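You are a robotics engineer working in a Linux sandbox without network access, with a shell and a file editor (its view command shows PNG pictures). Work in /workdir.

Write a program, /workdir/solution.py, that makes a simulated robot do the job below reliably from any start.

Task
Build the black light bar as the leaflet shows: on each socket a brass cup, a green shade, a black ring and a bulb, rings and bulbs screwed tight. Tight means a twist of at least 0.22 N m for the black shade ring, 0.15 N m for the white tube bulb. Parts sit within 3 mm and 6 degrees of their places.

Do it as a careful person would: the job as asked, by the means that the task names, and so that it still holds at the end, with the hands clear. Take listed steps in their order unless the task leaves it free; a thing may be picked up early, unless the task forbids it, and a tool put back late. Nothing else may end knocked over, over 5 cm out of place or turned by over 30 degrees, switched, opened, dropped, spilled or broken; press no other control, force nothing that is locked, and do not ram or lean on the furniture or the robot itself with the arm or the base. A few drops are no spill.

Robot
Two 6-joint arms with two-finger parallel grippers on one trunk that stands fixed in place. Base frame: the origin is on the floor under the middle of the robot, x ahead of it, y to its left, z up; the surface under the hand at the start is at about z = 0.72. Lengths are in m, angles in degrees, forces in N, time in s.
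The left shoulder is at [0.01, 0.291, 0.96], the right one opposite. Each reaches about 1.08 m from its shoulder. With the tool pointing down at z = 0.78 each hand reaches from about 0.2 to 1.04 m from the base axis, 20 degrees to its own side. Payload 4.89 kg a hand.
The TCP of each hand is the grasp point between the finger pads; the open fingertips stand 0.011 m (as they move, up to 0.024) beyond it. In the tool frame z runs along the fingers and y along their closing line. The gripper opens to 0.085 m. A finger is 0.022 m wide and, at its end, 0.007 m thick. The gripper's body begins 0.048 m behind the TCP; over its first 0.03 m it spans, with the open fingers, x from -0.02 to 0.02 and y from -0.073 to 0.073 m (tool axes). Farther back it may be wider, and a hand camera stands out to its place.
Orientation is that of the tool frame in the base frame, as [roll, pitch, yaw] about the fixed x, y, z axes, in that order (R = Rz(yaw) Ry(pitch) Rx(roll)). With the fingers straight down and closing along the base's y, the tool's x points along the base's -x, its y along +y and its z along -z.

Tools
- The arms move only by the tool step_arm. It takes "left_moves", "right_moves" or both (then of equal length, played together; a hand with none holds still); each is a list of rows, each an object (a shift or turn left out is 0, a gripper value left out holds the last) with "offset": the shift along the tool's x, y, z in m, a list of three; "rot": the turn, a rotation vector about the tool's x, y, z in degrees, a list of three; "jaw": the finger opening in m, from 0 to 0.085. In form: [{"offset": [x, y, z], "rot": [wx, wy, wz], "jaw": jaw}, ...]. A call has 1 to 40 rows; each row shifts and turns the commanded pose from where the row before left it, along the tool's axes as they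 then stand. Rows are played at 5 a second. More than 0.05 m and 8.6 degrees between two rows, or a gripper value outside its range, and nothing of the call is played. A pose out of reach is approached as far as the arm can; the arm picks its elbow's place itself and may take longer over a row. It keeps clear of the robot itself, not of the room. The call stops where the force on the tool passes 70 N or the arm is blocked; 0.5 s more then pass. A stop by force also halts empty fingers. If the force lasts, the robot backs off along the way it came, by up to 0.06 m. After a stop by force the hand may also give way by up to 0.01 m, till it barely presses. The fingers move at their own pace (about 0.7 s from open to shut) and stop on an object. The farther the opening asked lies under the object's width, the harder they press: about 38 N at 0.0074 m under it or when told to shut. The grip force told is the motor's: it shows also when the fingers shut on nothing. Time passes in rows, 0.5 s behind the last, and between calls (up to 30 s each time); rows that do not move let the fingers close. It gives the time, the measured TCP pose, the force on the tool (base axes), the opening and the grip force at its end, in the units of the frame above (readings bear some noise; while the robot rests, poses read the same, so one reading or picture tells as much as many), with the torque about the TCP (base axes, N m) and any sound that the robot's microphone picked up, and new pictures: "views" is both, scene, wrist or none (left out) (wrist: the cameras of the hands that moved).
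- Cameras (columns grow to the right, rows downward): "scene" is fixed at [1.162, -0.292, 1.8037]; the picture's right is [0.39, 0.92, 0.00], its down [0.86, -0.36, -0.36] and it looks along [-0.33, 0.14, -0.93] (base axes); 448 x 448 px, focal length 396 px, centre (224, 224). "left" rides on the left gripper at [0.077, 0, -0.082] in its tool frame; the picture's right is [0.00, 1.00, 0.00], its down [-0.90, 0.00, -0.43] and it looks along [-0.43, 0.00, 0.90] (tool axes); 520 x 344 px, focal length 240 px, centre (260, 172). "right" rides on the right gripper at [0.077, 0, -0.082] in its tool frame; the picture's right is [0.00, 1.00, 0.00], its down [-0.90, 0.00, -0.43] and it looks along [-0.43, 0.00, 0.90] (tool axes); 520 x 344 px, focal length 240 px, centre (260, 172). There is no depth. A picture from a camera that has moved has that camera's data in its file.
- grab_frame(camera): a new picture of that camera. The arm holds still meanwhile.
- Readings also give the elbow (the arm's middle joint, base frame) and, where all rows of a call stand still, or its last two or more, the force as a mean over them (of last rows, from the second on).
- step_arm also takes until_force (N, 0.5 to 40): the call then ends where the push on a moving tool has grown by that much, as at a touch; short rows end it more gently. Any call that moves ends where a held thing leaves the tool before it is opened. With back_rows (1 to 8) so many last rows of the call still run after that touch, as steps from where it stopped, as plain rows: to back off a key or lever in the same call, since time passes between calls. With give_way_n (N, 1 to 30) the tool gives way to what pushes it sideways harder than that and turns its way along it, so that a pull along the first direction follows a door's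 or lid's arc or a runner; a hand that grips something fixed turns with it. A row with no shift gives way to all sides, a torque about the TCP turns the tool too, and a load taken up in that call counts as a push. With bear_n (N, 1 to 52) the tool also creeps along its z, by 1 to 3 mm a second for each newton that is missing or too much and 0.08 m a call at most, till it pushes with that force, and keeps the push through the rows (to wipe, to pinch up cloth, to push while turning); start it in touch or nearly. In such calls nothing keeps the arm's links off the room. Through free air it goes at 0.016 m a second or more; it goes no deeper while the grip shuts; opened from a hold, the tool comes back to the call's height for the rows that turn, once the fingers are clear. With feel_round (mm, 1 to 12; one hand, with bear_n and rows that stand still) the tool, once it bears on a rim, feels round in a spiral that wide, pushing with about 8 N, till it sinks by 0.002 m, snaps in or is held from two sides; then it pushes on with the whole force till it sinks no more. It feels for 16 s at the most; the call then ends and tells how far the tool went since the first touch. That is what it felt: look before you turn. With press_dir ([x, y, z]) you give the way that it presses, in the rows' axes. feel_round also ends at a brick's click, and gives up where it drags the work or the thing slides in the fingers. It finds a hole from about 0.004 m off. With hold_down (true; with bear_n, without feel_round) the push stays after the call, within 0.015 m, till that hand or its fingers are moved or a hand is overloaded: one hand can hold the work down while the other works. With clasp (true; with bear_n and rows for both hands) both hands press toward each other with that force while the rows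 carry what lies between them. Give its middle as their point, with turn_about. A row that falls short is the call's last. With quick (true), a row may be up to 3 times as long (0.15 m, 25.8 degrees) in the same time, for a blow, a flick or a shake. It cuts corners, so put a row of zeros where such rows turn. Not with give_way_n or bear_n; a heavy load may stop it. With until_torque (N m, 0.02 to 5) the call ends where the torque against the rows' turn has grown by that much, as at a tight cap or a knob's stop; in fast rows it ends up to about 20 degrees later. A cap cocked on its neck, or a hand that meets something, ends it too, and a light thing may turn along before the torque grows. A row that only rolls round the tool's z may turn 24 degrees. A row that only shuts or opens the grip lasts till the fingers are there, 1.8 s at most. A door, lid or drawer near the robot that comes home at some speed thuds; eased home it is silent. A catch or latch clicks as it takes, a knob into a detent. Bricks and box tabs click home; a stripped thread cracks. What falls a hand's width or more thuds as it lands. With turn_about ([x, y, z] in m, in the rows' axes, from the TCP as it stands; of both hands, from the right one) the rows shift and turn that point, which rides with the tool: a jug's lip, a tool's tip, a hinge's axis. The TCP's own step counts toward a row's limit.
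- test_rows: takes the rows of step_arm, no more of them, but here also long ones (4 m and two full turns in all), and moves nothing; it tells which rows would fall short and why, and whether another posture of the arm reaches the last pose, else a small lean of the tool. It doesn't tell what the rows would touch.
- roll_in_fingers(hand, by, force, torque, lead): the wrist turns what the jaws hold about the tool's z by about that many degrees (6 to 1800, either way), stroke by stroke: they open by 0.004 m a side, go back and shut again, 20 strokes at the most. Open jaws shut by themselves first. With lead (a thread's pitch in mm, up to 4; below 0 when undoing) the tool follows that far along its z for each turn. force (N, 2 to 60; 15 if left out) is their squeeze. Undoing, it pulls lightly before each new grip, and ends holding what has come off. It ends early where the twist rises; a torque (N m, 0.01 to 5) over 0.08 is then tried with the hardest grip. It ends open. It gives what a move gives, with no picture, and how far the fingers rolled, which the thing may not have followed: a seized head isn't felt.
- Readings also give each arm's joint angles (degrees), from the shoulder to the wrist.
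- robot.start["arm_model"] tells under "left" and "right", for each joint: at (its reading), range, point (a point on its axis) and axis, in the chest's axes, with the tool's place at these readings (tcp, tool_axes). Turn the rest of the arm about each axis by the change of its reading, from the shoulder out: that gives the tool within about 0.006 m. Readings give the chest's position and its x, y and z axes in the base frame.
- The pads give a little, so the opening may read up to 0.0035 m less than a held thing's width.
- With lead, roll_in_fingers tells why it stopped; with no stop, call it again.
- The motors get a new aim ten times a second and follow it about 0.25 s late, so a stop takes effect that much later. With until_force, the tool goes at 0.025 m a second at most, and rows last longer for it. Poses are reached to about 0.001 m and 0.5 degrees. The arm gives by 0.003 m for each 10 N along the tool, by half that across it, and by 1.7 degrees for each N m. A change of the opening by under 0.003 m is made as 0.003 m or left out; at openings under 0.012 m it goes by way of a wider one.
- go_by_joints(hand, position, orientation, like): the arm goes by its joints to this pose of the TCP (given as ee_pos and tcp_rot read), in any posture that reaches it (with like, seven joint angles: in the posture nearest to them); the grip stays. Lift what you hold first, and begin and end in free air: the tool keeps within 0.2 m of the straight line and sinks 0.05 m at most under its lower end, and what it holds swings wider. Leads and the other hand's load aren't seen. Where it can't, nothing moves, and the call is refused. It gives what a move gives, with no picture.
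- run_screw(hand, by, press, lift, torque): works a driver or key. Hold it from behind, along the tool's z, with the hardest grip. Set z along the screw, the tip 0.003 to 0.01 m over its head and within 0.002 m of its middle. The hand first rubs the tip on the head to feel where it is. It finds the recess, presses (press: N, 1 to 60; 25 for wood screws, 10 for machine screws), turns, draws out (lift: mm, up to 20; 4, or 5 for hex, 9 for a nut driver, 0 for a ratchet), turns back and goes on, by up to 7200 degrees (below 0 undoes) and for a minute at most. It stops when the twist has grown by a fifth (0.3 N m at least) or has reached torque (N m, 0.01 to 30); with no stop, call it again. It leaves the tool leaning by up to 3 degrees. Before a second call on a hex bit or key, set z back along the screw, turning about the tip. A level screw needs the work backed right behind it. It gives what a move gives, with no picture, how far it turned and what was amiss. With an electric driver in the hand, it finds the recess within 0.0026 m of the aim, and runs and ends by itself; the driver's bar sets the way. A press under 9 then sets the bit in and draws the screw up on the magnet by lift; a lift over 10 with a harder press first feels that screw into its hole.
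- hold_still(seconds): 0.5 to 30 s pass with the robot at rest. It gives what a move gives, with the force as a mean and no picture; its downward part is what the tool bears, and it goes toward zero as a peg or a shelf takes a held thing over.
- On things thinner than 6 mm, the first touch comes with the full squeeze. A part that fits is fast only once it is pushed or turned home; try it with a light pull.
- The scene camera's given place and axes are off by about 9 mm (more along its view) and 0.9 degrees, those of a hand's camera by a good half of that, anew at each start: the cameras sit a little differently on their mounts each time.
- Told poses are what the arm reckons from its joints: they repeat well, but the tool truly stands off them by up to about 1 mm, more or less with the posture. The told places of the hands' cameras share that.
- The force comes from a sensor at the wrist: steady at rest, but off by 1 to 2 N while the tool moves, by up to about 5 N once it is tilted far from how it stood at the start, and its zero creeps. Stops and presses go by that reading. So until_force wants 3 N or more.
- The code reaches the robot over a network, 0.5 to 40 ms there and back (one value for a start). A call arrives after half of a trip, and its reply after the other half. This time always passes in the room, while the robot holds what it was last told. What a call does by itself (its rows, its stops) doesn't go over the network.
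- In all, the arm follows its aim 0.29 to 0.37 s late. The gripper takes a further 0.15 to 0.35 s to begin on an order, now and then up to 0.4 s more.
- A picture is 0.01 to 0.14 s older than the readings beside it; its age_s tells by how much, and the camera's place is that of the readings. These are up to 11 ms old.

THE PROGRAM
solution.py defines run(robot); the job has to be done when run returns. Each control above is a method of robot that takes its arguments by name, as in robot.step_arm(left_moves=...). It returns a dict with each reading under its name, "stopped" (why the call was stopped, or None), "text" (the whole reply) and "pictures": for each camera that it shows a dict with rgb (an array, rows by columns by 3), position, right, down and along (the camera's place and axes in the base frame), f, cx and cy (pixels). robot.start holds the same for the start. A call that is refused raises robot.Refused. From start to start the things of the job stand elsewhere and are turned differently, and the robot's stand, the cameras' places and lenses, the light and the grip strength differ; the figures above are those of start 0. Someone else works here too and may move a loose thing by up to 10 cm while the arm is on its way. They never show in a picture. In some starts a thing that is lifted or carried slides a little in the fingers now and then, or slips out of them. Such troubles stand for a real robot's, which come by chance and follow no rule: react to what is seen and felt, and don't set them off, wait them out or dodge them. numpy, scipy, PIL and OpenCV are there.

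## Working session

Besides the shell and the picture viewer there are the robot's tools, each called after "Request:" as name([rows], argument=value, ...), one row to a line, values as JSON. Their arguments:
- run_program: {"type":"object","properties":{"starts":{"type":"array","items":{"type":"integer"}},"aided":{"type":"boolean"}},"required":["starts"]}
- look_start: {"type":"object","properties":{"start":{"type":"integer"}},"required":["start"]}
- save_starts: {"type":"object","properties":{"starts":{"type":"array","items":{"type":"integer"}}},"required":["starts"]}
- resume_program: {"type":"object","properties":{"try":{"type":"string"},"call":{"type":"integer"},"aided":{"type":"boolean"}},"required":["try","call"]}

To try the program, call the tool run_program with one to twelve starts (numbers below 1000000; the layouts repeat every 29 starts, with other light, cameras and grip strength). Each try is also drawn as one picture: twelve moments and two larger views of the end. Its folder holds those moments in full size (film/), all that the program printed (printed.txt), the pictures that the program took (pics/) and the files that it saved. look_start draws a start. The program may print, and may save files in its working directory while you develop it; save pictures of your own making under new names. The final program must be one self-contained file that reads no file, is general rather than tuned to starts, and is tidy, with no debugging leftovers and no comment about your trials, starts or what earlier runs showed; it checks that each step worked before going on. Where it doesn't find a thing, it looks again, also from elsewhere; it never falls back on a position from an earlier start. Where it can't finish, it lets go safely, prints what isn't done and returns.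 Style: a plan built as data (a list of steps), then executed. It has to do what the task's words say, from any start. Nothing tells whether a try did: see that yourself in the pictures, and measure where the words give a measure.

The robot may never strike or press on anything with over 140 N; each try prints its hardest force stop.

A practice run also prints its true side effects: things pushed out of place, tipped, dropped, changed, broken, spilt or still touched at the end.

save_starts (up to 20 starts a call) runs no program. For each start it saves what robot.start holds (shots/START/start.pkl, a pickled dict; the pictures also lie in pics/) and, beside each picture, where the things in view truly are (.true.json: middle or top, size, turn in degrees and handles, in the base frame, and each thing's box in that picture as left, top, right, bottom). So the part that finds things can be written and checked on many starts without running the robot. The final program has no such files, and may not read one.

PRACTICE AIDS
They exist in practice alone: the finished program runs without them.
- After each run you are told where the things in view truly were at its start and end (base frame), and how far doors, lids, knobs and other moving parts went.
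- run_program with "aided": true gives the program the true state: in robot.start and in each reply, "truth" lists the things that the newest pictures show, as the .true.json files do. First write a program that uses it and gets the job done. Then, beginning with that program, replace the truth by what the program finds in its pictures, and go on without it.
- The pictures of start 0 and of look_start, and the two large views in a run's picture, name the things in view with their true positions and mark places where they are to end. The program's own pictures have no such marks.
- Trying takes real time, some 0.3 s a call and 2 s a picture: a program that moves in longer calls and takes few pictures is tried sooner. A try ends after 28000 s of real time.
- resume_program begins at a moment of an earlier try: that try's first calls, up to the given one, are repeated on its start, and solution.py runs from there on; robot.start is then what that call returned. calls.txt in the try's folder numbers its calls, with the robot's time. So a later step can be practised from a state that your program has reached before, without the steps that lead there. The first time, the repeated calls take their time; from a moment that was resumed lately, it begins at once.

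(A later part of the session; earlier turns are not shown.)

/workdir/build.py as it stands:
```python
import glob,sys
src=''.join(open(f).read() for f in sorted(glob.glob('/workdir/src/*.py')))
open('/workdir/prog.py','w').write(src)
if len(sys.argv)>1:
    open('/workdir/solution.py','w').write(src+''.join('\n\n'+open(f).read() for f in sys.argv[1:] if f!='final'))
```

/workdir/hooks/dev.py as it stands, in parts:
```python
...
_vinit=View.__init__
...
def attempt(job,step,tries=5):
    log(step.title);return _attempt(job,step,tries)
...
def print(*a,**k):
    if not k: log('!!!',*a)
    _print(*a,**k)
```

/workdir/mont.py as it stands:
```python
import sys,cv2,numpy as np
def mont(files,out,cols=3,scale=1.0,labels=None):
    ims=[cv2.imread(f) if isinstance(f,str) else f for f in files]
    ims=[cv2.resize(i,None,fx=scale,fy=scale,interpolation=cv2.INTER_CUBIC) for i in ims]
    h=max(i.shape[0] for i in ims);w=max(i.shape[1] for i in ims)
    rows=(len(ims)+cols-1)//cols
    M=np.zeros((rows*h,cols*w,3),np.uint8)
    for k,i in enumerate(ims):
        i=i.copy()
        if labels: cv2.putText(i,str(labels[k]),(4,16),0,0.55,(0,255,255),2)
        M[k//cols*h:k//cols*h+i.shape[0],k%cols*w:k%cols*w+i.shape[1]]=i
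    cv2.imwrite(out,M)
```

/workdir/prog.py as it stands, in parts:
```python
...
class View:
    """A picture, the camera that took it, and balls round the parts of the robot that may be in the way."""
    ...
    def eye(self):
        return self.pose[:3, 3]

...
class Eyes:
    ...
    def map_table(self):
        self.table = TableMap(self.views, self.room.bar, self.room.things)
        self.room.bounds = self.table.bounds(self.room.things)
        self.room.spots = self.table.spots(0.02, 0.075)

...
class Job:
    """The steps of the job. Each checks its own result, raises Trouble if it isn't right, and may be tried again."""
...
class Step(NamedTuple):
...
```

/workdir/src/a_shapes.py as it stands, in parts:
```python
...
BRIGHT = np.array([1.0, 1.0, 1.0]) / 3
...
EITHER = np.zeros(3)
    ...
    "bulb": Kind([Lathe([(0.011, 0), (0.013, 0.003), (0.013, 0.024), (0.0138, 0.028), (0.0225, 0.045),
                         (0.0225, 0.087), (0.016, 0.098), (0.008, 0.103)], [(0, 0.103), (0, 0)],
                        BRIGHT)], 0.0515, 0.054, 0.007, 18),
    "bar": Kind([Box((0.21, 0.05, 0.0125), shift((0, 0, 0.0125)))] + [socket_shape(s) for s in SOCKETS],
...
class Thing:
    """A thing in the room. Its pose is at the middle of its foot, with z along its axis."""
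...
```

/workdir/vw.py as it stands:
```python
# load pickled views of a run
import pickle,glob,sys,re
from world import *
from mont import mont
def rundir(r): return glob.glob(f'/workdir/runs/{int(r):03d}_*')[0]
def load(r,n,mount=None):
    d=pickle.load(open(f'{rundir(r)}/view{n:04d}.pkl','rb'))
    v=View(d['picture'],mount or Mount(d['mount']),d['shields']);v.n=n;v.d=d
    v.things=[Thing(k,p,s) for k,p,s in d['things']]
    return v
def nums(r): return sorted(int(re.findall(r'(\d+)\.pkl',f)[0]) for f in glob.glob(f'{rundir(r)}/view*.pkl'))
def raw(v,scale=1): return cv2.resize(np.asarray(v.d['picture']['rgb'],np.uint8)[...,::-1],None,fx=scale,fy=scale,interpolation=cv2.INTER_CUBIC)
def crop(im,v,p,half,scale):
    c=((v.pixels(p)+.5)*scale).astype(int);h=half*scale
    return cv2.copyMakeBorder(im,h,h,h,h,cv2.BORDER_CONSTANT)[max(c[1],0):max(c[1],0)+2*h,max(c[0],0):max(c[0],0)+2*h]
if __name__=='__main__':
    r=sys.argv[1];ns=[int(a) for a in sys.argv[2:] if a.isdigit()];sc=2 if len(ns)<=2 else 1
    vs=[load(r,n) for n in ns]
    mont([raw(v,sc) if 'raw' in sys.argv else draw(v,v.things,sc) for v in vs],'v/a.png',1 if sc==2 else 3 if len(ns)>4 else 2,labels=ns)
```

```bash
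cd /workdir && sed -i 's/^def rundir(r).*/def rundir(r):\n    a=str(r).split("_");return glob.glob(f"\/workdir\/runs\/{int(a[0]):03d}_start"+(a[1] if a[1:] else "*"))[0]/' vw.py && grep -v "TOUCH" runs/017_start0/log.txt | cut -c1-200 | sed -n '21,400p' | sed 's/\/[0-9]*\]/]/; s/  */ /g'
```

```text
[7 13s] mount [0. 0. 0.] [0. 0. 0.]
[7 13s] calibrate the cameras
[37 141s] bar [ 0.8997 -0.1099 0.7566] 0.90 -
[37 141s] leaflet [ 0.5451 -0.0626 0.853 ] 0.97 -
[37 141s] block [0.8298 0.191 0.732 ] 0.87 -
[37 141s] shade [ 0.7508 -0.2612 0.742 ] 0.80 [ 1.8 0.8 -0. ] tilt 0/0
[37 141s] shade [ 0.7675 -0.1048 0.742 ] 0.75 [ 0.5 1.2 -0. ] tilt 0/0
[37 141s] shade [0.7515 0.0427 0.742 ] 0.71 [-0.5 0.7 0. ] tilt 0/0
[37 141s] bulb [ 1.0094 -0.0394 0.742 ] 0.81 [-1.6 -0.4 -0. ] tilt 93/93
[37 141s] bulb [0.7641 0.2665 0.742 ] 0.78 [ 1.1 1.5 -0. ] tilt 93/93
[37 141s] bulb [0.9762 0.3181 0.742 ] 0.70 [ 0.2 1.1 -0. ] tilt 93/93
[37 141s] cup [ 0.8123 -0.3867 0.733 ] 0.77 [-0.7 1.3 -0. ] tilt 0/0
[37 141s] cup [ 0.9506 -0.5479 0.733 ] 0.73 [-1.4 1.1 -0. ] tilt 0/0
[37 141s] cup [ 0.6749 -0.4914 0.733 ] 0.72 [ 1.9 2.6 -0. ] tilt 0/0
[37 141s] ring [ 0.8084 -0.4729 0.728 ] 0.72 [2.4 2.1 0. ] tilt 0/0
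[37 141s] ring [ 0.9875 -0.4181 0.728 ] 0.66 [ 9.5 -5.1 0. ] tilt 0/0
[37 141s] ring [ 0.727 -0.3896 0.728 ] 0.61 [2. 1.4 0. ] tilt 0/0
[37 141s] table [(np.float64(-0.505), True), (np.float64(0.185), True)] [(np.float64(-0.8), False), (np.float64(0.485), True)] [(np.float64(0.905), np.float64(0.1)), (np.float64(1.075), np.float
[37 141s] mount [-4.4445 0.6796 16.7426] [-0.2261 0.4413 -0.2113]
[37 141s] mount [-2.1869 -2.8537 4.2266] [ 0.202 -0.2497 -0.101 ]
[37 141s] mount [7.1803 1.4127 4.0506] [-0.7561 -0.2567 -0.1785]
[37 141s] put a cup on socket 1
[37 141s] move cup [ 0.9506 -0.5479 0.733 ] right cost 2.4 pitch 28 open 0.070 socket 0
[42 160s] refit cup True 0.93 [ 0.9524 -0.5485 0.733 ] [ 0.4 0.5 -0. ] tilt 0/0
[45 169s] grip 0.0536
[48 182s] hold cup 0.88 slide [-1.0476 -0.0447 1.5325] 0.1deg err [ 1.6 0.2 -0.5] tilt 0/1
[48 182s] bar 0.93 [ 0.9001 -0.1097 0.7566] -89.89
[52 193s] step_arm {'bear_n': 8, 'feel_round': 5} stopped in row 5 (right hand): it sank and bears again, or is held from two sides [0.893, 0.0392, 0.7728] [179.8, 27.4, -173.9] F [-0.1, -1.7,
[52 193s] insert True [ 0.6091 -0.3405 -0.3496] [-0.1 -1.7 1.4]
[55 200s] seating cup [0.8771 0.0247 5.2296] [ 0.8 0.3 -0.4] tilt 0/0
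[55 200s] put a cup on socket 2
[55 200s] move cup [ 0.6749 -0.4914 0.733 ] right cost 0.9 pitch 14 open 0.070 socket 1
[58 210s] refit cup True 0.91 [ 0.674 -0.4936 0.733 ] [ 1. 0.4 -0. ] tilt 0/0
[61 218s] grip 0.0532
[64 230s] hold cup 0.92 slide [-1.1539 -0.2111 0.864 ] 0.3deg err [ 0.9 0. -1. ] tilt 0/0
[64 230s] bar 0.90 [ 0.9001 -0.1098 0.7566] -90.00
[67 239s] insert True [ 0.5716 0.6278 -0.4686] [-0.7 -0.7 3.1]
[70 246s] seating cup [0.8243 0.0243 3.3063] [ 0.1 -0.8 -0.4] tilt 0/0
[70 246s] put a cup on socket 3
[70 246s] move cup [ 0.8123 -0.3867 0.733 ] right cost 0.2 pitch 0 open 0.070 socket 2
[73 252s] refit shade True 0.91 [ 0.7495 -0.2617 0.742 ] [ 0.5 0.3 -0. ] tilt 0/0
[73 252s] refit cup True 0.90 [ 0.8131 -0.3875 0.733 ] [ 0.1 0.5 -0. ] tilt 0/0
[73 252s] refit ring True 0.88 [ 0.8058 -0.4747 0.728 ] [-0.2 0.3 -0. ] tilt 0/0
[73 252s] refit ring True 0.69 [ 0.7247 -0.3912 0.728 ] [-0.3 -0.2 0. ] tilt 0/0
[76 261s] grip 0.0528
[79 269s] hold cup 0.92 slide [-0.8133 0.281 0.2172] 0.5deg err [ 0.3 0.1 -0.8] tilt 0/0
[79 269s] bar 0.86 [ 0.9005 -0.1094 0.7566] -90.03
[83 295s] insert True [ 0.6646 -3.935 -0.0478] [-1.7 15.3 7. ]
[86 303s] seating cup [0.7359 0.0253 3.0956] [ 0.4 3.6 -0.4] tilt 0/0
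[86 303s] move the parts that the shades would shut in
[86 303s] early bulb [ 1.0094 -0.0394 0.742 ] right cost 5.7 [ 0.6346 -0.363 0.7562]
[90 319s] refit bulb True 0.73 [ 1.0106 -0.0387 0.742 ] [-0.4 0.3 0. ] tilt 93/93
[93 327s] grip 0.0445
[102 358s] put a shade on socket 1
[102 358s] move shade [0.7515 0.0427 0.742 ] left cost 0.0 pitch 0 open 0.021 socket 0
[107 375s] refit shade True 0.71 [ 0.7653 -0.1049 0.742 ] [-1.7 1.1 -0. ] tilt 0/0
[107 375s] refit shade True 0.80 [0.7514 0.0415 0.742 ] [-0.6 -0.5 0. ] tilt 0/0
[110 384s] grip 0.0034
[113 392s] hold shade 0.69 slide [-0.8822 0.6108 0.9741] 0.8deg err [-0.3 -1.3 -0.9] tilt 1/1
[113 392s] bar 0.90 [ 0.8992 -0.1133 0.7566] -90.04
[116 399s] insert True [-0.3221 -0.4986 -0.2799] [-1.1 -0.4 2.4]
[119 405s] seating shade [0.7588 0.0506 0.6969] [-0.7 -0.3 -0.3] tilt 0/0
[119 405s] put a shade on socket 2
[119 405s] move shade [ 0.7495 -0.2617 0.742 ] right cost 0.0 pitch 0 open 0.021 socket 1
[123 421s] refit shade True 0.90 [ 0.7493 -0.2619 0.742 ] [ 0.3 0.1 -0. ] tilt 0/0
[123 421s] refit shade True 0.79 [ 0.7669 -0.1054 0.742 ] [-0.1 0.6 -0. ] tilt 0/0
[126 429s] grip 0.0046
[129 438s] hold shade 0.69 slide [-0.5912 -0.6129 1.2131] 0.1deg err [ 0.8 0.8 -1. ] tilt 0/0
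[129 438s] bar 0.82 [ 0.9005 -0.1124 0.7566] -89.97
[132 445s] insert True [ 0.2357 0.3334 -1.009 ] [0.4 0.1 1.4]
[135 451s] seating shade [0.7862 0.0507 0.5935] [ 0.5 0.6 -0.4] tilt 0/0
[135 451s] put a shade on socket 3
[135 451s] move shade [ 0.7669 -0.1054 0.742 ] right cost 0.0 pitch 0 open 0.021 socket 2
[138 456s] refit shade True 0.86 [ 0.7666 -0.1055 0.742 ] [-0.4 0.5 -0. ] tilt 0/0
[141 464s] grip 0.0053
[145 475s] hold shade 0.74 slide [-1.3896 -0.8945 1.8682] 0.5deg err [ 0.8 0.5 -0.7] tilt 0/0
[145 475s] bar 0.82 [ 0.9003 -0.1125 0.7567] -89.87
[148 482s] insert True [ 0.6988 0.4989 -0.8332] [ 0.6 -1.2 0.7]
[151 488s] seating shade [0.7865 0.0509 0.6309] [ 0.7 0.5 -0.3] tilt 0/0
[151 488s] put a ring on socket 1
[151 488s] move ring [ 0.8058 -0.4747 0.728 ] right cost 1.5 pitch 14 open 0.070 socket 0
[154 498s] refit ring True 0.88 [ 0.8061 -0.4744 0.728 ] [0.1 0.6 0. ] tilt 0/0
[157 506s] grip 0.0547
[161 520s] hold ring 0.93 slide [-0.1863 -0.3454 0.7955] 0.4deg err [ 0.3 -0.2 -0.4] tilt 0/0
[161 520s] bar 0.87 [ 0.9004 -0.113 0.7567] -89.87
[164 526s] insert True [ 0.268 0.0735 -0.3188] [ 0.6 -0.3 0.9]
[167 532s] seating ring [0.8686 0.0619 0.7307] [ 0. -0.1 -0.3] tilt 0/0
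[167 532s] screw the ring on socket 1 tight
[171 551s] bar 0.74 [ 0.8998 -0.1124 0.7566] -89.99
[174 624s] roll_in_fingers {'hand': 'left', 'by': 1260, 'force': 18, 'torque': 0.42, 'lead': 3.0} [0.9049, 0.0361, 0.8033] [178.9, -1.6, 11.9] F [-0.9, 0.2, -0.2] jaw 0.0673 {'fingers rolled'
[176 628s] seating ring [0.7699 0.0533 1.1026] [-2.2 0.6 -1.4] tilt 0/0
[176 628s] put a ring on socket 2
[176 628s] move ring [ 0.9875 -0.4181 0.728 ] right cost 1.1 pitch 7 open 0.070 socket 1
[182 653s] refit ring True 0.69 [ 0.9779 -0.4127 0.728 ] [-0.1 0.3 0. ] tilt 0/0
[185 662s] grip 0.0543
[189 673s] hold ring 0.91 slide [-0.4556 0.1185 0.7044] 0.6deg err [ 0.5 0.4 -0.2] tilt 1/1
[189 673s] bar 0.79 [ 0.9012 -0.1125 0.7566] -90.26
[192 679s] insert True [ 0.3521 0.0665 -0.1029] [ 0.7 -0.2 0.2]
[195 684s] seating ring [0.839 0.0616 1.0657] [ 0.2 0.5 -0.4] tilt 0/0
[195 684s] screw the ring on socket 2 tight
[197 689s] bar 0.84 [ 0.9011 -0.1127 0.7566] -90.24
[200 769s] roll_in_fingers {'hand': 'right', 'by': 1260, 'force': 18, 'torque': 0.42, 'lead': 3.0} the twist at the wrist rose to the torque asked for [0.9003, -0.1131, 0.8023] [-179.4, 0.7, 1
[202 773s] seating ring [0.8376 0.0532 1.2963] [ 1.1 0.3 -0.4] tilt 0/0
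[202 773s] put a ring on socket 3
[202 773s] move ring [ 0.7247 -0.3912 0.728 ] right cost 0.6 pitch 0 open 0.070 socket 2
[206 782s] refit ring True 0.83 [ 0.7247 -0.3909 0.728 ] [-0.3 0.1 0. ] tilt 0/0
[209 791s] grip 0.0547
[212 802s] hold ring 0.90 slide [ 0.212 -0.174 0.4909] 0.4deg err [ 0.3 0.8 -0.3] tilt 0/0
[212 802s] bar 0.74 [ 0.9004 -0.1128 0.7566] -90.25
[215 808s] insert True [-0.1184 -0.0416 -0.2457] [0.5 0.3 0.6]
[218 813s] seating ring [0.823 0.0614 1.1547] [ 0.7 0.2 -0.4] tilt 0/0
[218 813s] screw the ring on socket 3 tight
[221 817s] bar 0.72 [ 0.9003 -0.1124 0.7566] -90.27
[224 899s] roll_in_fingers {'hand': 'right', 'by': 1260, 'force': 18, 'torque': 0.42, 'lead': 3.0} the twist at the wrist rose to the torque asked for [0.899, -0.263, 0.8031] [179.7, 0.5, 99.7
[226 903s] seating ring [0.8673 0.0536 0.3361] [ 0.6 0.6 -0.5] tilt 0/0
[226 903s] put a bulb on socket 1
[226 903s] move bulb [0.7641 0.2665 0.742 ] left cost 1.3 pitch 31 open 0.060 socket 0
[231 922s] refit bulb True 0.74 [0.7626 0.2648 0.742 ] [-0.4 -0.2 0. ] tilt 93/93
[234 931s] grip 0.0441
[239 947s] hold bulb 0.65 slide [ 1.6467 -0.3126 -4.4855] 10.9deg err [-3.5 2.8 0.6] tilt 11/1
[239 947s] bar 0.83 [ 0.8984 -0.1114 0.7566] -90.24
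[243 958s] step_arm {'bear_n': 8, 'feel_round': 5} stopped in row 5 (left hand): it sank and bears again, or is held from two sides [0.8991, 0.0396, 0.8347] [-178.8, 55.2, 138.4] F [-1.5, -0.4
[243 958s] insert True [ 2.3517 -1.45 -8.786 ] [-1.5 -0.4 1. ]
[246 964s] seating bulb [0.3466 0.0571 1.0649] [-2. 1.6 10.7] tilt 0/0
[246 964s] screw the bulb on socket 1 tight
[251 975s] bar 0.76 [ 0.8991 -0.1122 0.7566] -90.02
[254 1048s] roll_in_fingers {'hand': 'left', 'by': 1260, 'force': 18, 'torque': 0.32, 'lead': 3.6} [0.8951, 0.0393, 0.864] [177.6, -3.7, 12.0] F [-0.2, 0.8, 0.9] jaw 0.0665 {'fingers rolled':
[256 1052s] seating bulb [0.9723 0.0518 1.1328] [-1.8 0.8 0.7] tilt 0/0
[256 1052s] put a bulb on socket 2
[256 1052s] move bulb [0.9762 0.3181 0.742 ] left cost 0.6 pitch 30 open 0.060 socket 1
[260 1066s] refit bulb True 0.76 [0.9743 0.3169 0.742 ] [-1.7 -0.1 -0. ] tilt 93/93
[263 1075s] grip 0.0445
[268 1092s] hold bulb 0.87 slide [-2.2145 0.4872 0.2658] 0.8deg err [-0. 0.1 -1.1] tilt 1/1
[268 1092s] bar 0.87 [ 0.8995 -0.1128 0.7566] -90.31
[271 1098s] insert True [ 0.2495 0.758 -1.875 ] [-1.4 -1.1 -1.4]
[274 1103s] seating bulb [0.9844 0.0512 0.2431] [-0.5 0.2 10.6] tilt 0/0
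[274 1103s] screw the bulb on socket 2 tight
[279 1123s] bar 0.42 [ 0.9003 -0.1138 0.7566] -90.20
[282 1199s] roll_in_fingers {'hand': 'right', 'by': 1260, 'force': 18, 'torque': 0.32, 'lead': 3.6} [0.899, -0.1117, 0.8578] [179.5, 0.6, 41.7] F [0.9, 0.2, -1.1] jaw 0.065 {'fingers rolled':
[284 1203s] seating bulb [0.9612 0.0521 1.4424] [ 0.3 -0.8 0.6] tilt 0/0
[284 1203s] put a bulb on socket 3
[284 1203s] move bulb [ 0.6101 -0.3645 0.742 ] right cost 0.3 pitch 50 open 0.060 socket 2
[288 1215s] refit bulb True 0.68 [ 0.6102 -0.3654 0.742 ] [ 0.2 -0.4 0. ] tilt 93/93
[291 1223s] grip 0.0445
[295 1238s] hold bulb 0.37 slide [ 1.693 -0.01 -2.3799] 18.8deg err [-2.9 0.5 0.6] tilt 19/1
[295 1238s] bar 0.76 [ 0.8998 -0.113 0.7566] -90.36
[299 1257s] step_arm {'bear_n': 8, 'feel_round': 5} stopped in row 5 (right hand): it sank and bears again, or is held from two sides [0.9078, -0.2644, 0.8539] [178.9, 25.9, 177.4] F [-0.6, -1
[299 1257s] insert True [ 6.1386 -1.3982 -4.0732] [-0.6 -1.1 -0.3]
[302 1263s] seating bulb [0.399 0.0583 2.7962] [-0.2 -0.1 10.5] tilt 0/0
[302 1263s] screw the bulb on socket 3 tight
[307 1273s] bar 0.33 [ 0.8998 -0.113 0.7566] -90.36
[310 1347s] roll_in_fingers {'hand': 'right', 'by': 1260, 'force': 18, 'torque': 0.32, 'lead': 3.6} [0.8993, -0.2626, 0.8569] [-179.9, 0.3, 29.8] F [1.2, 0.0, -0.4] jaw 0.0665 {'fingers rolle
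[312 1351s] seating bulb [0.9479 0.0516 0.5758] [-1.2 -0. 0.5] tilt 0/0
[312 1351s] move the hands clear
[314 1360s] !!! The light bar is built.
```

View /workdir/runs/017_start0/film.png

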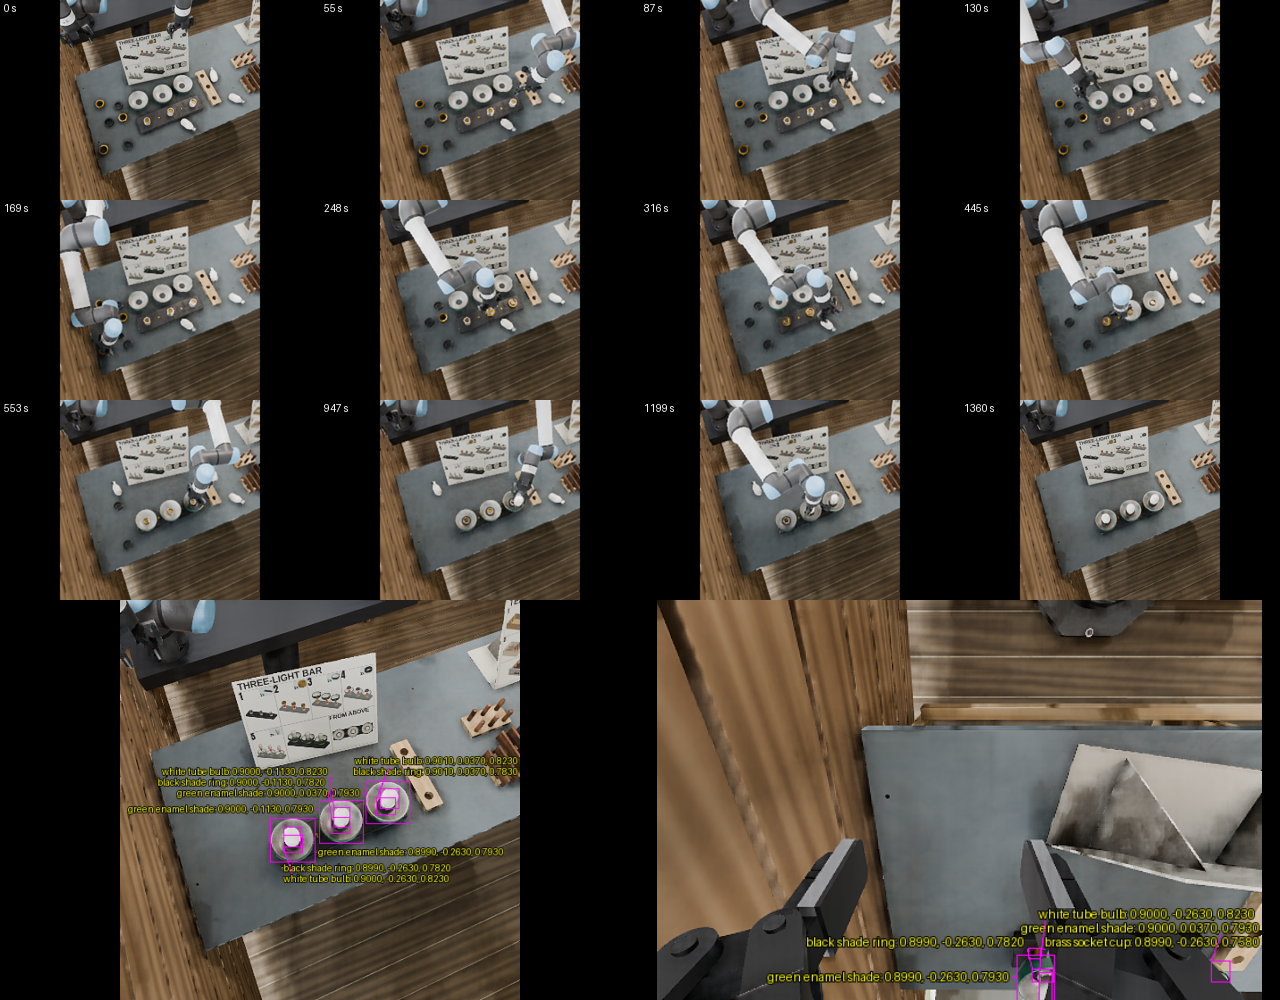

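```bash
cd /workdir && for r in 0 6; do grep -E "roll_in|seating (bulb|ring)|hold bulb" runs/017_start$r/log.txt | sed 's/\/[0-9]*\]/]/; s/  */ /g; s/{.hand.: //; s/.by.: 1260, .force.: 18, //'; echo; done; grep -A8 "^\[79 " runs/017_start0/log.txt | head -6 | cut -c1-400; grep -E "^\[(24[0-3]|27[01]|29[6-9]) " runs/017_start0/log.txt | cut -c1-250
```

```text
[167 532s] seating ring [0.8686 0.0619 0.7307] [ 0. -0.1 -0.3] tilt 0/0
[174 624s] roll_in_fingers 'left', 'torque': 0.42, 'lead': 3.0} [0.9049, 0.0361, 0.8033] [178.9, -1.6, 11.9] F [-0.9, 0.2, -0.2] jaw 0.0673 {'fingers rolled': 990.0, 'strokes': 7}
[176 628s] seating ring [0.7699 0.0533 1.1026] [-2.2 0.6 -1.4] tilt 0/0
[195 684s] seating ring [0.839 0.0616 1.0657] [ 0.2 0.5 -0.4] tilt 0/0
[200 769s] roll_in_fingers 'right', 'torque': 0.42, 'lead': 3.0} the twist at the wrist rose to the torque asked for [0.9003, -0.1131, 0.8023] [-179.4, 0.7, 112.9] F [0.4, 0.2, -0.7] jaw 0.0676 {'fingers rolled': 1053.0, 'strokes': 8}
[202 773s] seating ring [0.8376 0.0532 1.2963] [ 1.1 0.3 -0.4] tilt 0/0
[218 813s] seating ring [0.823 0.0614 1.1547] [ 0.7 0.2 -0.4] tilt 0/0
[224 899s] roll_in_fingers 'right', 'torque': 0.42, 'lead': 3.0} the twist at the wrist rose to the torque asked for [0.899, -0.263, 0.8031] [179.7, 0.5, 99.7] F [1.2, 0.1, -0.8] jaw 0.0684 {'fingers rolled': 1058.0, 'strokes': 8}
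[226 903s] seating ring [0.8673 0.0536 0.3361] [ 0.6 0.6 -0.5] tilt 0/0
[239 947s] hold bulb 0.65 slide [ 1.6467 -0.3126 -4.4855] 10.9deg err [-3.5 2.8 0.6] tilt 11/1
[246 964s] seating bulb [0.3466 0.0571 1.0649] [-2. 1.6 10.7] tilt 0/0
[254 1048s] roll_in_fingers 'left', 'torque': 0.32, 'lead': 3.6} [0.8951, 0.0393, 0.864] [177.6, -3.7, 12.0] F [-0.2, 0.8, 0.9] jaw 0.0665 {'fingers rolled': 990.0, 'strokes': 7}
[256 1052s] seating bulb [0.9723 0.0518 1.1328] [-1.8 0.8 0.7] tilt 0/0
[268 1092s] hold bulb 0.87 slide [-2.2145 0.4872 0.2658] 0.8deg err [-0. 0.1 -1.1] tilt 1/1
[274 1103s] seating bulb [0.9844 0.0512 0.2431] [-0.5 0.2 10.6] tilt 0/0
[282 1199s] roll_in_fingers 'right', 'torque': 0.32, 'lead': 3.6} [0.899, -0.1117, 0.8578] [179.5, 0.6, 41.7] F [0.9, 0.2, -1.1] jaw 0.065 {'fingers rolled': 1110.0, 'strokes': 7}
[284 1203s] seating bulb [0.9612 0.0521 1.4424] [ 0.3 -0.8 0.6] tilt 0/0
[295 1238s] hold bulb 0.37 slide [ 1.693 -0.01 -2.3799] 18.8deg err [-2.9 0.5 0.6] tilt 19/1
[302 1263s] seating bulb [0.399 0.0583 2.7962] [-0.2 -0.1 10.5] tilt 0/0
[310 1347s] roll_in_fingers 'right', 'torque': 0.32, 'lead': 3.6} [0.8993, -0.2626, 0.8569] [-179.9, 0.3, 29.8] F [1.2, 0.0, -0.4] jaw 0.0665 {'fingers rolled': 1110.0, 'strokes': 7}
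[312 1351s] seating bulb [0.9479 0.0516 0.5758] [-1.2 -0. 0.5] tilt 0/0

[148 448s] seating ring [0.8869 0.0636 1.0292] [-0.6 0.1 0.5] tilt 0/0
[154 522s] roll_in_fingers 'left', 'torque': 0.42, 'lead': 3.0} [0.4991, -0.0397, 0.8049] [-180.0, -0.6, -5.4] F [0.2, 0.1, -1.2] jaw 0.0687 {'fingers rolled': 990.0, 'strokes': 7}
[156 526s] seating ring [0.8689 0.0538 0.3089] [-0.6 -0.6 -0.5] tilt 0/0
[172 571s] seating ring [0.8489 0.0631 0.9189] [-0.4 -0. 0.6] tilt 0/0
[180 664s] roll_in_fingers 'right', 'torque': 0.42, 'lead': 3.0} the twist at the wrist rose to the torque asked for [0.4992, 0.1115, 0.804] [-179.7, -0.8, 145.6] F [0.4, 0.0, -0.7] jaw 0.068 {'fingers rolled': 1063.0, 'strokes': 8}
[182 668s] seating ring [0.7176 0.0536 1.1059] [-0.3 1.2 0.5] tilt 0/0
[199 712s] seating ring [0.7995 0.0632 0.391 ] [-0.2 -0. 0.5] tilt 0/0
[206 805s] roll_in_fingers 'right', 'torque': 0.42, 'lead': 3.0} the twist at the wrist rose to the torque asked for [0.4988, 0.2613, 0.8042] [179.6, -0.4, 148.0] F [-1.2, 0.5, -0.2] jaw 0.0685 {'fingers rolled': 1063.0, 'strokes': 8}
[208 809s] seating ring [0.7093 0.0543 0.4722] [-0.5 1. 0.5] tilt 0/0
[219 853s] hold bulb 0.33 slide [0. 0. 0.] 0.0deg err [-0.4 0. 0.9] tilt 0/1
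[225 864s] seating bulb [0.7555 0.0626 0.7599] [-1.7 0.6 0.6] tilt 0/0
[233 947s] roll_in_fingers 'left', 'torque': 0.32, 'lead': 3.6} [0.499, -0.04, 0.8519] [-179.4, 0.0, -6.5] F [0.3, 0.2, -0.8] jaw 0.0648 {'fingers rolled': 990.0, 'strokes': 7}
[235 951s] seating bulb [0.8769 0.0538 1.3327] [-0.2 0.6 0.6] tilt 0/0
[247 992s] hold bulb 0.78 slide [ 0.5497 -0.0142 1.9185] 4.5deg err [ 0.9 2.7 -0.1] tilt 5/1
[254 1021s] seating bulb [0.8419 0.0631 1.8218] [-0.3 1.4 0.6] tilt 0/0
[262 1123s] roll_in_fingers 'right', 'torque': 0.32, 'lead': 3.6} the twist at the wrist rose to the torque asked for [0.499, 0.1108, 0.8508] [-179.8, 0.1, -150.4] F [0.1, 0.4, 0.7] jaw 0.0652 {'fingers rolled': 1057.0, 'strokes': 9}
[264 1127s] seating bulb [0.9546 0.0532 1.1356] [1.2 0.7 0.6] tilt 0/0
[292 1230s] hold bulb 0.63 slide [-1.4569 0.1958 -0.3753] 1.3deg err [ 1.4 -0.2 -0.7] tilt 1/1
[298 1242s] seating bulb [0.6906 0.0624 0.7738] [0.8 0.4 0.5] tilt 0/0
[306 1340s] roll_in_fingers 'right', 'torque': 0.32, 'lead': 3.6} the twist at the wrist rose to the torque asked for [0.4992, 0.261, 0.8522] [-179.5, -0.5, 149.1] F [-0.6, 0.7, 0.3] jaw 0.0657 {'fingers rolled': 1063.0, 'strokes': 8}
[308 1344s] seating bulb [0.9514 0.0532 1.4557] [0.9 1.2 1.5] tilt 0/0

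[79 269s/155]     hold cup 0.92 slide [-0.8133  0.281   0.2172] 0.5deg err [ 0.3  0.1 -0.8] tilt 0/0
[79 269s/155]     bar 0.86 [ 0.9005 -0.1094  0.7566] -90.03
[82 275s/158]     step_arm {'until_force': 6} stopped in row 6 (right hand): TOUCH [0.8986, -0.2599, 0.8176] [-179.6, -0.4, 179.6] F [0.8, 0.2, -0.8] jaw 0.0528 {}
[83 295s/177]     insert True [ 0.6646 -3.935  -0.0478] [-1.7 15.3  7. ]
[86 303s/181]     seating cup [0.7359 0.0253 3.0956] [ 0.4  3.6 -0.4] tilt 0/0
[86 303s/181] move the parts that the shades would shut in
[242 952s/544]     step_arm {'until_force': 6} stopped in row 6 (left hand): TOUCH [0.897, 0.041, 0.8544] [179.9, 53.1, 137.7] F [-0.9, -0.6, -0.4] jaw 0.0441 {}
[243 958s/553]     step_arm {'bear_n': 8, 'feel_round': 5} stopped in row 5 (left hand): it sank and bears again, or is held from two sides [0.8991, 0.0396, 0.8347] [-178.8, 55.2, 138.4] F [-1.5, -0.4, 1.0] jaw 0.0441 {'the left tool went since the f
[243 958s/553]     insert True [ 2.3517 -1.45   -8.786 ] [-1.5 -0.4  1. ]
[271 1098s/645]     insert True [ 0.2495  0.758  -1.875 ] [-1.4 -1.1 -1.4]
[298 1244s/736]     step_arm {'until_force': 6} stopped in row 6 (right hand): TOUCH [0.9023, -0.2628, 0.8696] [179.9, 24.5, 179.2] F [0.8, -1.1, 0.7] jaw 0.0445 {}
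[299 1257s/754]     step_arm {'bear_n': 8, 'feel_round': 5} stopped in row 5 (right hand): it sank and bears again, or is held from two sides [0.9078, -0.2644, 0.8539] [178.9, 25.9, 177.4] F [-0.6, -1.1, -0.3] jaw 0.0445 {'the right tool went since t
[299 1257s/754]     insert True [ 6.1386 -1.3982 -4.0732] [-0.6 -1.1 -0.3]
```

```bash
cd /workdir && grep -E "^\[(22[0-5]|24[89]|25[0-4]|29[3-8]) " runs/017_start6/log.txt | cut -c1-220; python3 - <<'EOF'
from vw import *
for r,ns in (('17_0',(239,246,251,256,268,274,279,284,302,312)),('17_6',(225,235,254,264))):
    for n in ns:
        v=load(r,n);print(r,n,[(x['centre'],x['yaw'],x['tilt'],x['foot_top_z']) for x in v.d['truth'] if 'bulb' in x['name'] and x['centre'][2]>.8])
EOF
OMP_NUM_THREADS=1 python3 vw.py 17_0 239 246 251 268 274 279 295 302 307; tail -5 runs/017_start0/calls.txt
```

```text
[222 859s/506]     step_arm {'until_force': 6} stopped in row 7 (left hand): TOUCH [0.4933, -0.035, 0.8608] [-179.6, 43.0, 144.4] F [-0.1, 0.9, -2.2] jaw 0.0444 {}
[222 859s/506]     insert True [ 1.1408 -0.122   1.1343] [-0.1  0.9 -2.2]
[225 864s/508]     seating bulb [0.7555 0.0626 0.7599] [-1.7  0.6  0.6] tilt 0/0
[225 864s/508] screw the bulb on socket 1 tight
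[250 998s/586]     step_arm {'until_force': 6} stopped in row 7 (right hand): TOUCH [0.4961, 0.1078, 0.8636] [-179.4, 46.5, -137.6] F [-1.7, -3.0, 3.9] jaw 0.0444 {}
[251 1015s/611]     insert True [ 0.0784 -0.0205 -0.2161] [ 3.2  3.8 10.7]
[254 1021s/614]     seating bulb [0.8419 0.0631 1.8218] [-0.3  1.4  0.6] tilt 0/0
[254 1021s/614] screw the bulb on socket 2 tight
[295 1236s/754]     step_arm {'until_force': 6} stopped in row 7 (left hand): TOUCH [0.5085, 0.2585, 0.8566] [179.2, -63.0, 174.8] F [1.8, -0.2, -0.1] jaw 0.0444 {}
[295 1236s/754]     insert True [-0.0087 -0.811  -0.9756] [ 1.8 -0.2 -0.1]
[298 1242s/756]     seating bulb [0.6906 0.0624 0.7738] [0.8 0.4 0.5] tilt 0/0
[298 1242s/756] screw the bulb on socket 3 tight
17_0 239 [([0.931, 0.038, 0.87], 127.0, 1, [0.818, 0.922])]
17_0 246 [([0.901, 0.037, 0.823], 126.0, 0, [0.772, 0.875])]
17_0 251 [([0.901, 0.037, 0.823], 126.0, 0, [0.772, 0.875])]
17_0 256 [([0.901, 0.037, 0.823], -142.0, 0, [0.772, 0.875])]
17_0 268 [([0.901, 0.037, 0.823], -142.0, 0, [0.772, 0.875]), ([0.919, -0.091, 0.929], 108.0, 1, [0.877, 0.981])]
17_0 274 [([0.901, 0.037, 0.823], -142.0, 0, [0.772, 0.875]), ([0.9, -0.113, 0.823], 107.0, 0, [0.772, 0.875])]
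17_0 279 [([0.901, 0.037, 0.823], -142.0, 0, [0.772, 0.875]), ([0.9, -0.113, 0.823], 107.0, 0, [0.772, 0.875])]
17_0 284 [([0.901, 0.037, 0.823], -142.0, 0, [0.772, 0.875]), ([0.9, -0.113, 0.823], 77.0, 0, [0.772, 0.875])]
17_0 302 [([0.901, 0.037, 0.823], -142.0, 0, [0.772, 0.875]), ([0.899, -0.263, 0.823], 154.0, 0, [0.772, 0.875]), ([0.9, -0.113, 0.823], 77.0, 0, [0.772, 0.875])]
17_0 312 [([0.901, 0.037, 0.823], -142.0, 0, [0.772, 0.875]), ([0.9, -0.263, 0.823], 125.0, 0, [0.772, 0.875]), ([0.9, -0.113, 0.823], 77.0, 0, [0.772, 0.875])]
17_6 225 [([0.5, -0.04, 0.834], 122.0, 0, [0.783, 0.886])]
17_6 235 [([0.5, -0.04, 0.824], -150.0, 0, [0.773, 0.876])]
17_6 254 [([0.5, 0.11, 0.834], -159.0, 0, [0.783, 0.886]), ([0.5, -0.04, 0.824], -150.0, 0, [0.773, 0.876])]
17_6 264 [([0.499, 0.11, 0.824], -159.0, 0, [0.772, 0.875]), ([0.499, -0.04, 0.824], -150.0, 0, [0.773, 0.876])]
310 1346.7 s roll_in_fingers
311 1349.6 s step_arm
312 1350.7 s step_arm
313 1352.1 s step_arm
314 1359.6 s step_arm
```

View /workdir/v/a.png

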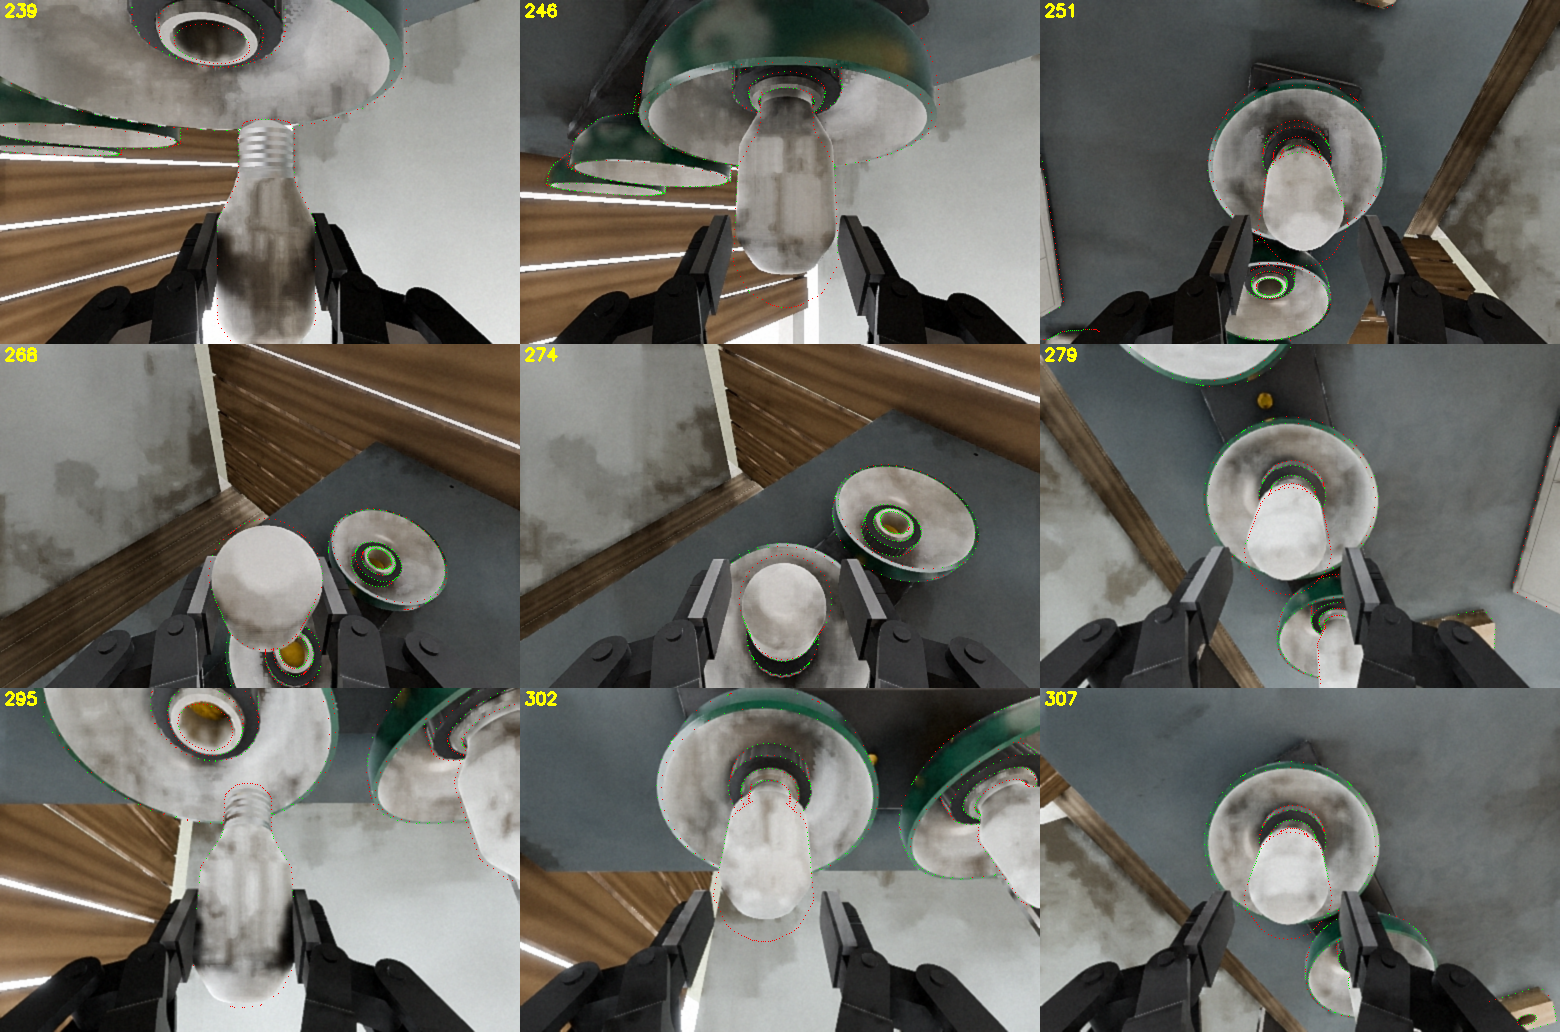

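```bash
cd /workdir && python3 - <<'EOF'
from vw import *
for r,ns in (('17_0',(167,176,195,202,218,226)),('17_6',(148,156,172,182,199,208))):
    for n in ns:
        v=load(r,n);print(r,n,[(x['centre'],x['yaw'],x['tilt'],x['foot_top_z']) for x in v.d['truth'] if 'ring' in x['name'] and x['centre'][2]>.77])
EOF
cat > hooks/resume.py <<'EOF'
# development: continue from the state of an earlier run
import glob as _glob,re as _re
def restore(job,rdir,call):
    def ld(f): return pickle.load(open(f,'rb'))
    fs=[f for f in sorted(_glob.glob(f'/workdir/runs/{rdir}/view*.pkl')) if int(_re.findall(r'(\d+)\.pkl',f)[0])<=call]
    ds=[ld(f) for f in fs];_S['n']=call
    job.room.things=[Thing(*t) for t in ds[-1]['things']]
    for d in ds:
        p=d['picture']
        if p['rgb'].shape[1]==448: job.eyes.mount.pose=d['mount'];continue
        k=int(np.argmin([np.linalg.norm(h[1][:3,3]-p['position']) for h in d['hands']]));h=job.hands[k]
        if np.abs(d['mount']-np.eye(4)).max()>0: h.mount.pose=d['mount']
        h.view=View.__new__(View);_vinit(h.view,p,h.mount,d['shields']);h.camera=np.linalg.inv(d['hands'][k][1])@h.view.told
    job.eyes.views=[]
    for d,m in zip(ds[:3],[job.eyes.mount]+[h.mount for h in job.hands]):
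        v=View.__new__(View);_vinit(v,d['picture'],m,d['shields']);job.eyes.views.append(v)
    now=job.room.things;first=[d for d in ds if np.abs(d['mount']-np.eye(4)).max()>0 and d['picture']['rgb'].shape[1]!=448][0]
    job.room.things=[Thing(*t) for t in first['things']];job.eyes.map_table();job.room.things=now
    job.calibrated=True
EOF
cat > hooks/x.py <<'EOF'
def run(robot):
    job=Job(robot);restore(job,'017_start0',226)
    for step in [Step('ring',Job.tighten,('ring',0)),Step('bulb',Job.fit,('bulb',0)),Step('bulb',Job.fit,('bulb',1))]:
        attempt(job,step)
EOF
python3 - <<'EOF'
def sub(p,a,b):
    s=open(p).read();assert s.count(a)==1,(p,a,s.count(a));open(p,'w').write(s.replace(a,b))
sub('/workdir/src/a_shapes.py','''(0.008, 0.103)], [(0, 0.103), (0, 0)],
                        BRIGHT)]''','''(0.008, 0.103)], [(0, 0.103), (0, 0)],
                        EITHER)]''')
EOF
python3 build.py hooks/dev.py hooks/resume.py hooks/x.py; sed -n 224,228p runs/017_start0/calls.txt
```

```text
17_0 167 [([0.9, 0.037, 0.791], -88.0, 0, [0.783, 0.799])]
17_0 176 [([0.902, 0.037, 0.783], -3.0, 0, [0.775, 0.791])]
17_0 195 [([0.902, 0.037, 0.783], -3.0, 0, [0.775, 0.791]), ([0.901, -0.113, 0.791], -129.0, 0, [0.783, 0.799])]
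17_0 202 [([0.901, 0.037, 0.783], -3.0, 0, [0.775, 0.791]), ([0.9, -0.113, 0.782], -144.0, 0, [0.774, 0.79])]
17_0 218 [([0.901, 0.037, 0.783], -3.0, 0, [0.775, 0.791]), ([0.899, -0.263, 0.791], -28.0, 0, [0.783, 0.799]), ([0.9, -0.113, 0.782], -144.0, 0, [0.774, 0.79])]
17_0 226 [([0.901, 0.037, 0.783], -3.0, 0, [0.775, 0.791]), ([0.899, -0.263, 0.782], -36.0, 0, [0.774, 0.79]), ([0.9, -0.113, 0.782], -144.0, 0, [0.774, 0.79])]
17_6 148 [([0.5, -0.04, 0.791], -67.0, 0, [0.783, 0.799])]
17_6 156 [([0.5, -0.04, 0.783], 23.0, 0, [0.775, 0.791])]
17_6 172 [([0.5, -0.04, 0.783], 23.0, 0, [0.775, 0.791]), ([0.5, 0.11, 0.791], -169.0, 0, [0.783, 0.799])]
17_6 182 [([0.5, -0.04, 0.783], 23.0, 0, [0.775, 0.791]), ([0.5, 0.11, 0.782], -176.0, 0, [0.774, 0.79])]
17_6 199 [([0.5, -0.04, 0.783], 23.0, 0, [0.775, 0.791]), ([0.5, 0.26, 0.791], 80.0, 0, [0.783, 0.799]), ([0.5, 0.11, 0.782], -175.0, 0, [0.774, 0.79])]
17_6 208 [([0.5, -0.04, 0.783], 23.0, 0, [0.775, 0.791]), ([0.5, 0.26, 0.782], 72.0, 0, [0.774, 0.79]), ([0.5, 0.11, 0.782], -175.0, 0, [0.774, 0.79])]
224 899.0 s roll_in_fingers
225 901.9 s step_arm
226 903.0 s step_arm
227 907.3 s step_arm
228 913.5 s step_arm
```

Request:
resume_program(try="017_start0", call=226, aided=true)

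```text
start 0: the program ran to its end; ended at 1046 s after 49 calls; force stops 0; side effects: none; picture: runs/018_start0/film.png
truly, at the start (base frame, m): brass socket cup middle [0.673, -0.494, 0.733], turned 115.0 degrees; green enamel shade middle [0.749, -0.262, 0.742], turned 91.0 degrees; brass socket cup middle [0.813, -0.388, 0.733], turned 60.0 degrees; green enamel shade middle [0.767, -0.106, 0.742], turned 93.0 degrees; brass socket cup middle [0.952, -0.549, 0.733], turned -45.0 degrees; green enamel shade middle [0.752, 0.042, 0.742], turned 89.0 degrees; black shade ring middle [0.806, -0.475, 0.728], turned -180.0 degrees; white tube bulb middle [0.763, 0.265, 0.742], turned 69.0 degrees; black shade ring middle [0.725, -0.391, 0.728], turned -107.0 degrees; white tube bulb middle [1.011, -0.039, 0.742], turned -67.0 degrees; black shade ring middle [0.978, -0.413, 0.728], turned -145.0 degrees; white tube bulb middle [0.976, 0.317, 0.742], turned -59.0 degrees; leaflet middle [0.546, -0.062, 0.853], turned 82.0 degrees; bulb block middle [0.83, 0.19, 0.732], turned 90.0 degrees
truly, at the end (base frame, m): green enamel shade middle [0.902, -0.113, 0.793], turned 96.0 degrees; brass socket cup middle [0.899, -0.262, 0.758], turned 72.0 degrees; green enamel shade middle [0.899, -0.263, 0.793], turned 87.0 degrees; green enamel shade middle [0.903, 0.037, 0.793], turned 130.0 degrees; black shade ring middle [0.904, 0.037, 0.783], turned -4.0 degrees; white tube bulb middle [0.904, 0.037, 0.823], turned 127.0 degrees; black shade ring middle [0.9, -0.263, 0.782], turned -36.0 degrees; white tube bulb middle [0.61, -0.365, 0.742], turned 92.0 degrees; black shade ring middle [0.902, -0.113, 0.782], turned -145.0 degrees; white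 tube bulb middle [0.901, -0.113, 0.823], turned 122.0 degrees; black light bar middle [0.902, -0.113, 0.757], turned 89.0 degrees; bulb block middle [0.83, 0.19, 0.732], turned 90.0 degrees; leaflet middle [0.546, -0.062, 0.853], turned 82.0 degrees
```

```bash
cd /workdir; cat runs/018*/log.txt | cut -c1-250| sed 's/\/[0-9]*\]/]/; s/  */ /g'
```

```text
[226 903s] ring
[231 922s] bar 0.82 [ 0.8995 -0.1124 0.7566] -90.32
[234 929s] roll_in_fingers {'hand': 'left', 'by': 1260, 'force': 18, 'torque': 0.42, 'lead': 3.0} the jaws are shut, and hold nothing [0.8963, 0.037, 0.8182] [178.0, 1.7, 101.2] F [0.0, -0.1, 0.4] jaw 0.0 {'fingers rolled': 0.0, 'strokes': 0}
[236 933s] seating ring [0.7311 0.0546 3.172 ] [-3.7 0.6 -1.4] tilt 0/0
[236 933s] bulb
[236 933s] move bulb [0.7641 0.2665 0.742 ] left cost 1.2 pitch 31 open 0.060 socket 0
[240 944s] refit bulb True 0.75 [0.7628 0.2653 0.742 ] [-0.2 0.3 -0. ] tilt 93/93
[243 953s] grip 0.0441
[248 969s] hold bulb 0.79 slide [-0.8376 -0.3423 0.5991] 0.7deg err [ 0.3 -0.8 0. ] tilt 1/1
[248 969s] bar 0.84 [ 0.9012 -0.1114 0.7566] -90.35
[251 974s] step_arm {'until_force': 6} stopped in row 7 (left hand): TOUCH [0.8959, 0.0441, 0.8497] [179.2, 63.8, 136.2] F [-1.0, -1.2, -1.2] jaw 0.0441 {}
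[252 983s] step_arm {'bear_n': 8, 'feel_round': 5} stopped in row 5 (left hand): it sank and bears again, or is held from two sides [0.8984, 0.0434, 0.8328] [-179.7, 63.1, 138.2] F [-4.0, -0.5, -0.8] jaw 0.0441 {'the left tool went since the 
[252 983s] insert True [ 3.0503 -1.7313 -10.0165] [-4. -0.5 -0.8]
[255 989s] seating bulb [0.46 0.0544 1.6108] [-1.9 1.5 10.6] tilt 0/0
[255 989s] bulb
[255 989s] move bulb [0.9762 0.3181 0.742 ] left cost 0.6 pitch 36 open 0.060 socket 1
[260 1004s] refit bulb True 0.72 [0.9752 0.3173 0.742 ] [-0.8 0.3 -0. ] tilt 93/93
[263 1012s] grip 0.0445
[268 1030s] hold bulb 0.63 slide [ 0.572 -0.8058 1.3507] 1.6deg err [ 0.9 -0.5 -1.1] tilt 1/1
[268 1030s] bar 0.78 [ 0.8999 -0.1115 0.7566] -90.37
[271 1036s] step_arm {'until_force': 6} stopped in row 7 (left hand): TOUCH [0.8938, -0.1066, 0.8645] [-180.0, 55.5, 143.8] F [-0.7, -0.7, -1.4] jaw 0.0445 {}
[272 1040s] step_arm {'bear_n': 8, 'feel_round': 5} stopped in row 5 (left hand): it sank and bears again, or is held from two sides [0.8951, -0.1082, 0.8464] [179.6, 55.9, 143.4] F [-1.7, 0.6, 0.1] jaw 0.0445 {'the left tool went since the f
[272 1040s] insert True [ 1.9271 -2.3807 -10.9375] [-1.7 0.6 0.1]
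[275 1046s] seating bulb [0.6845 0.061 2.8433] [-1.1 1.5 10.6] tilt 0/0
```

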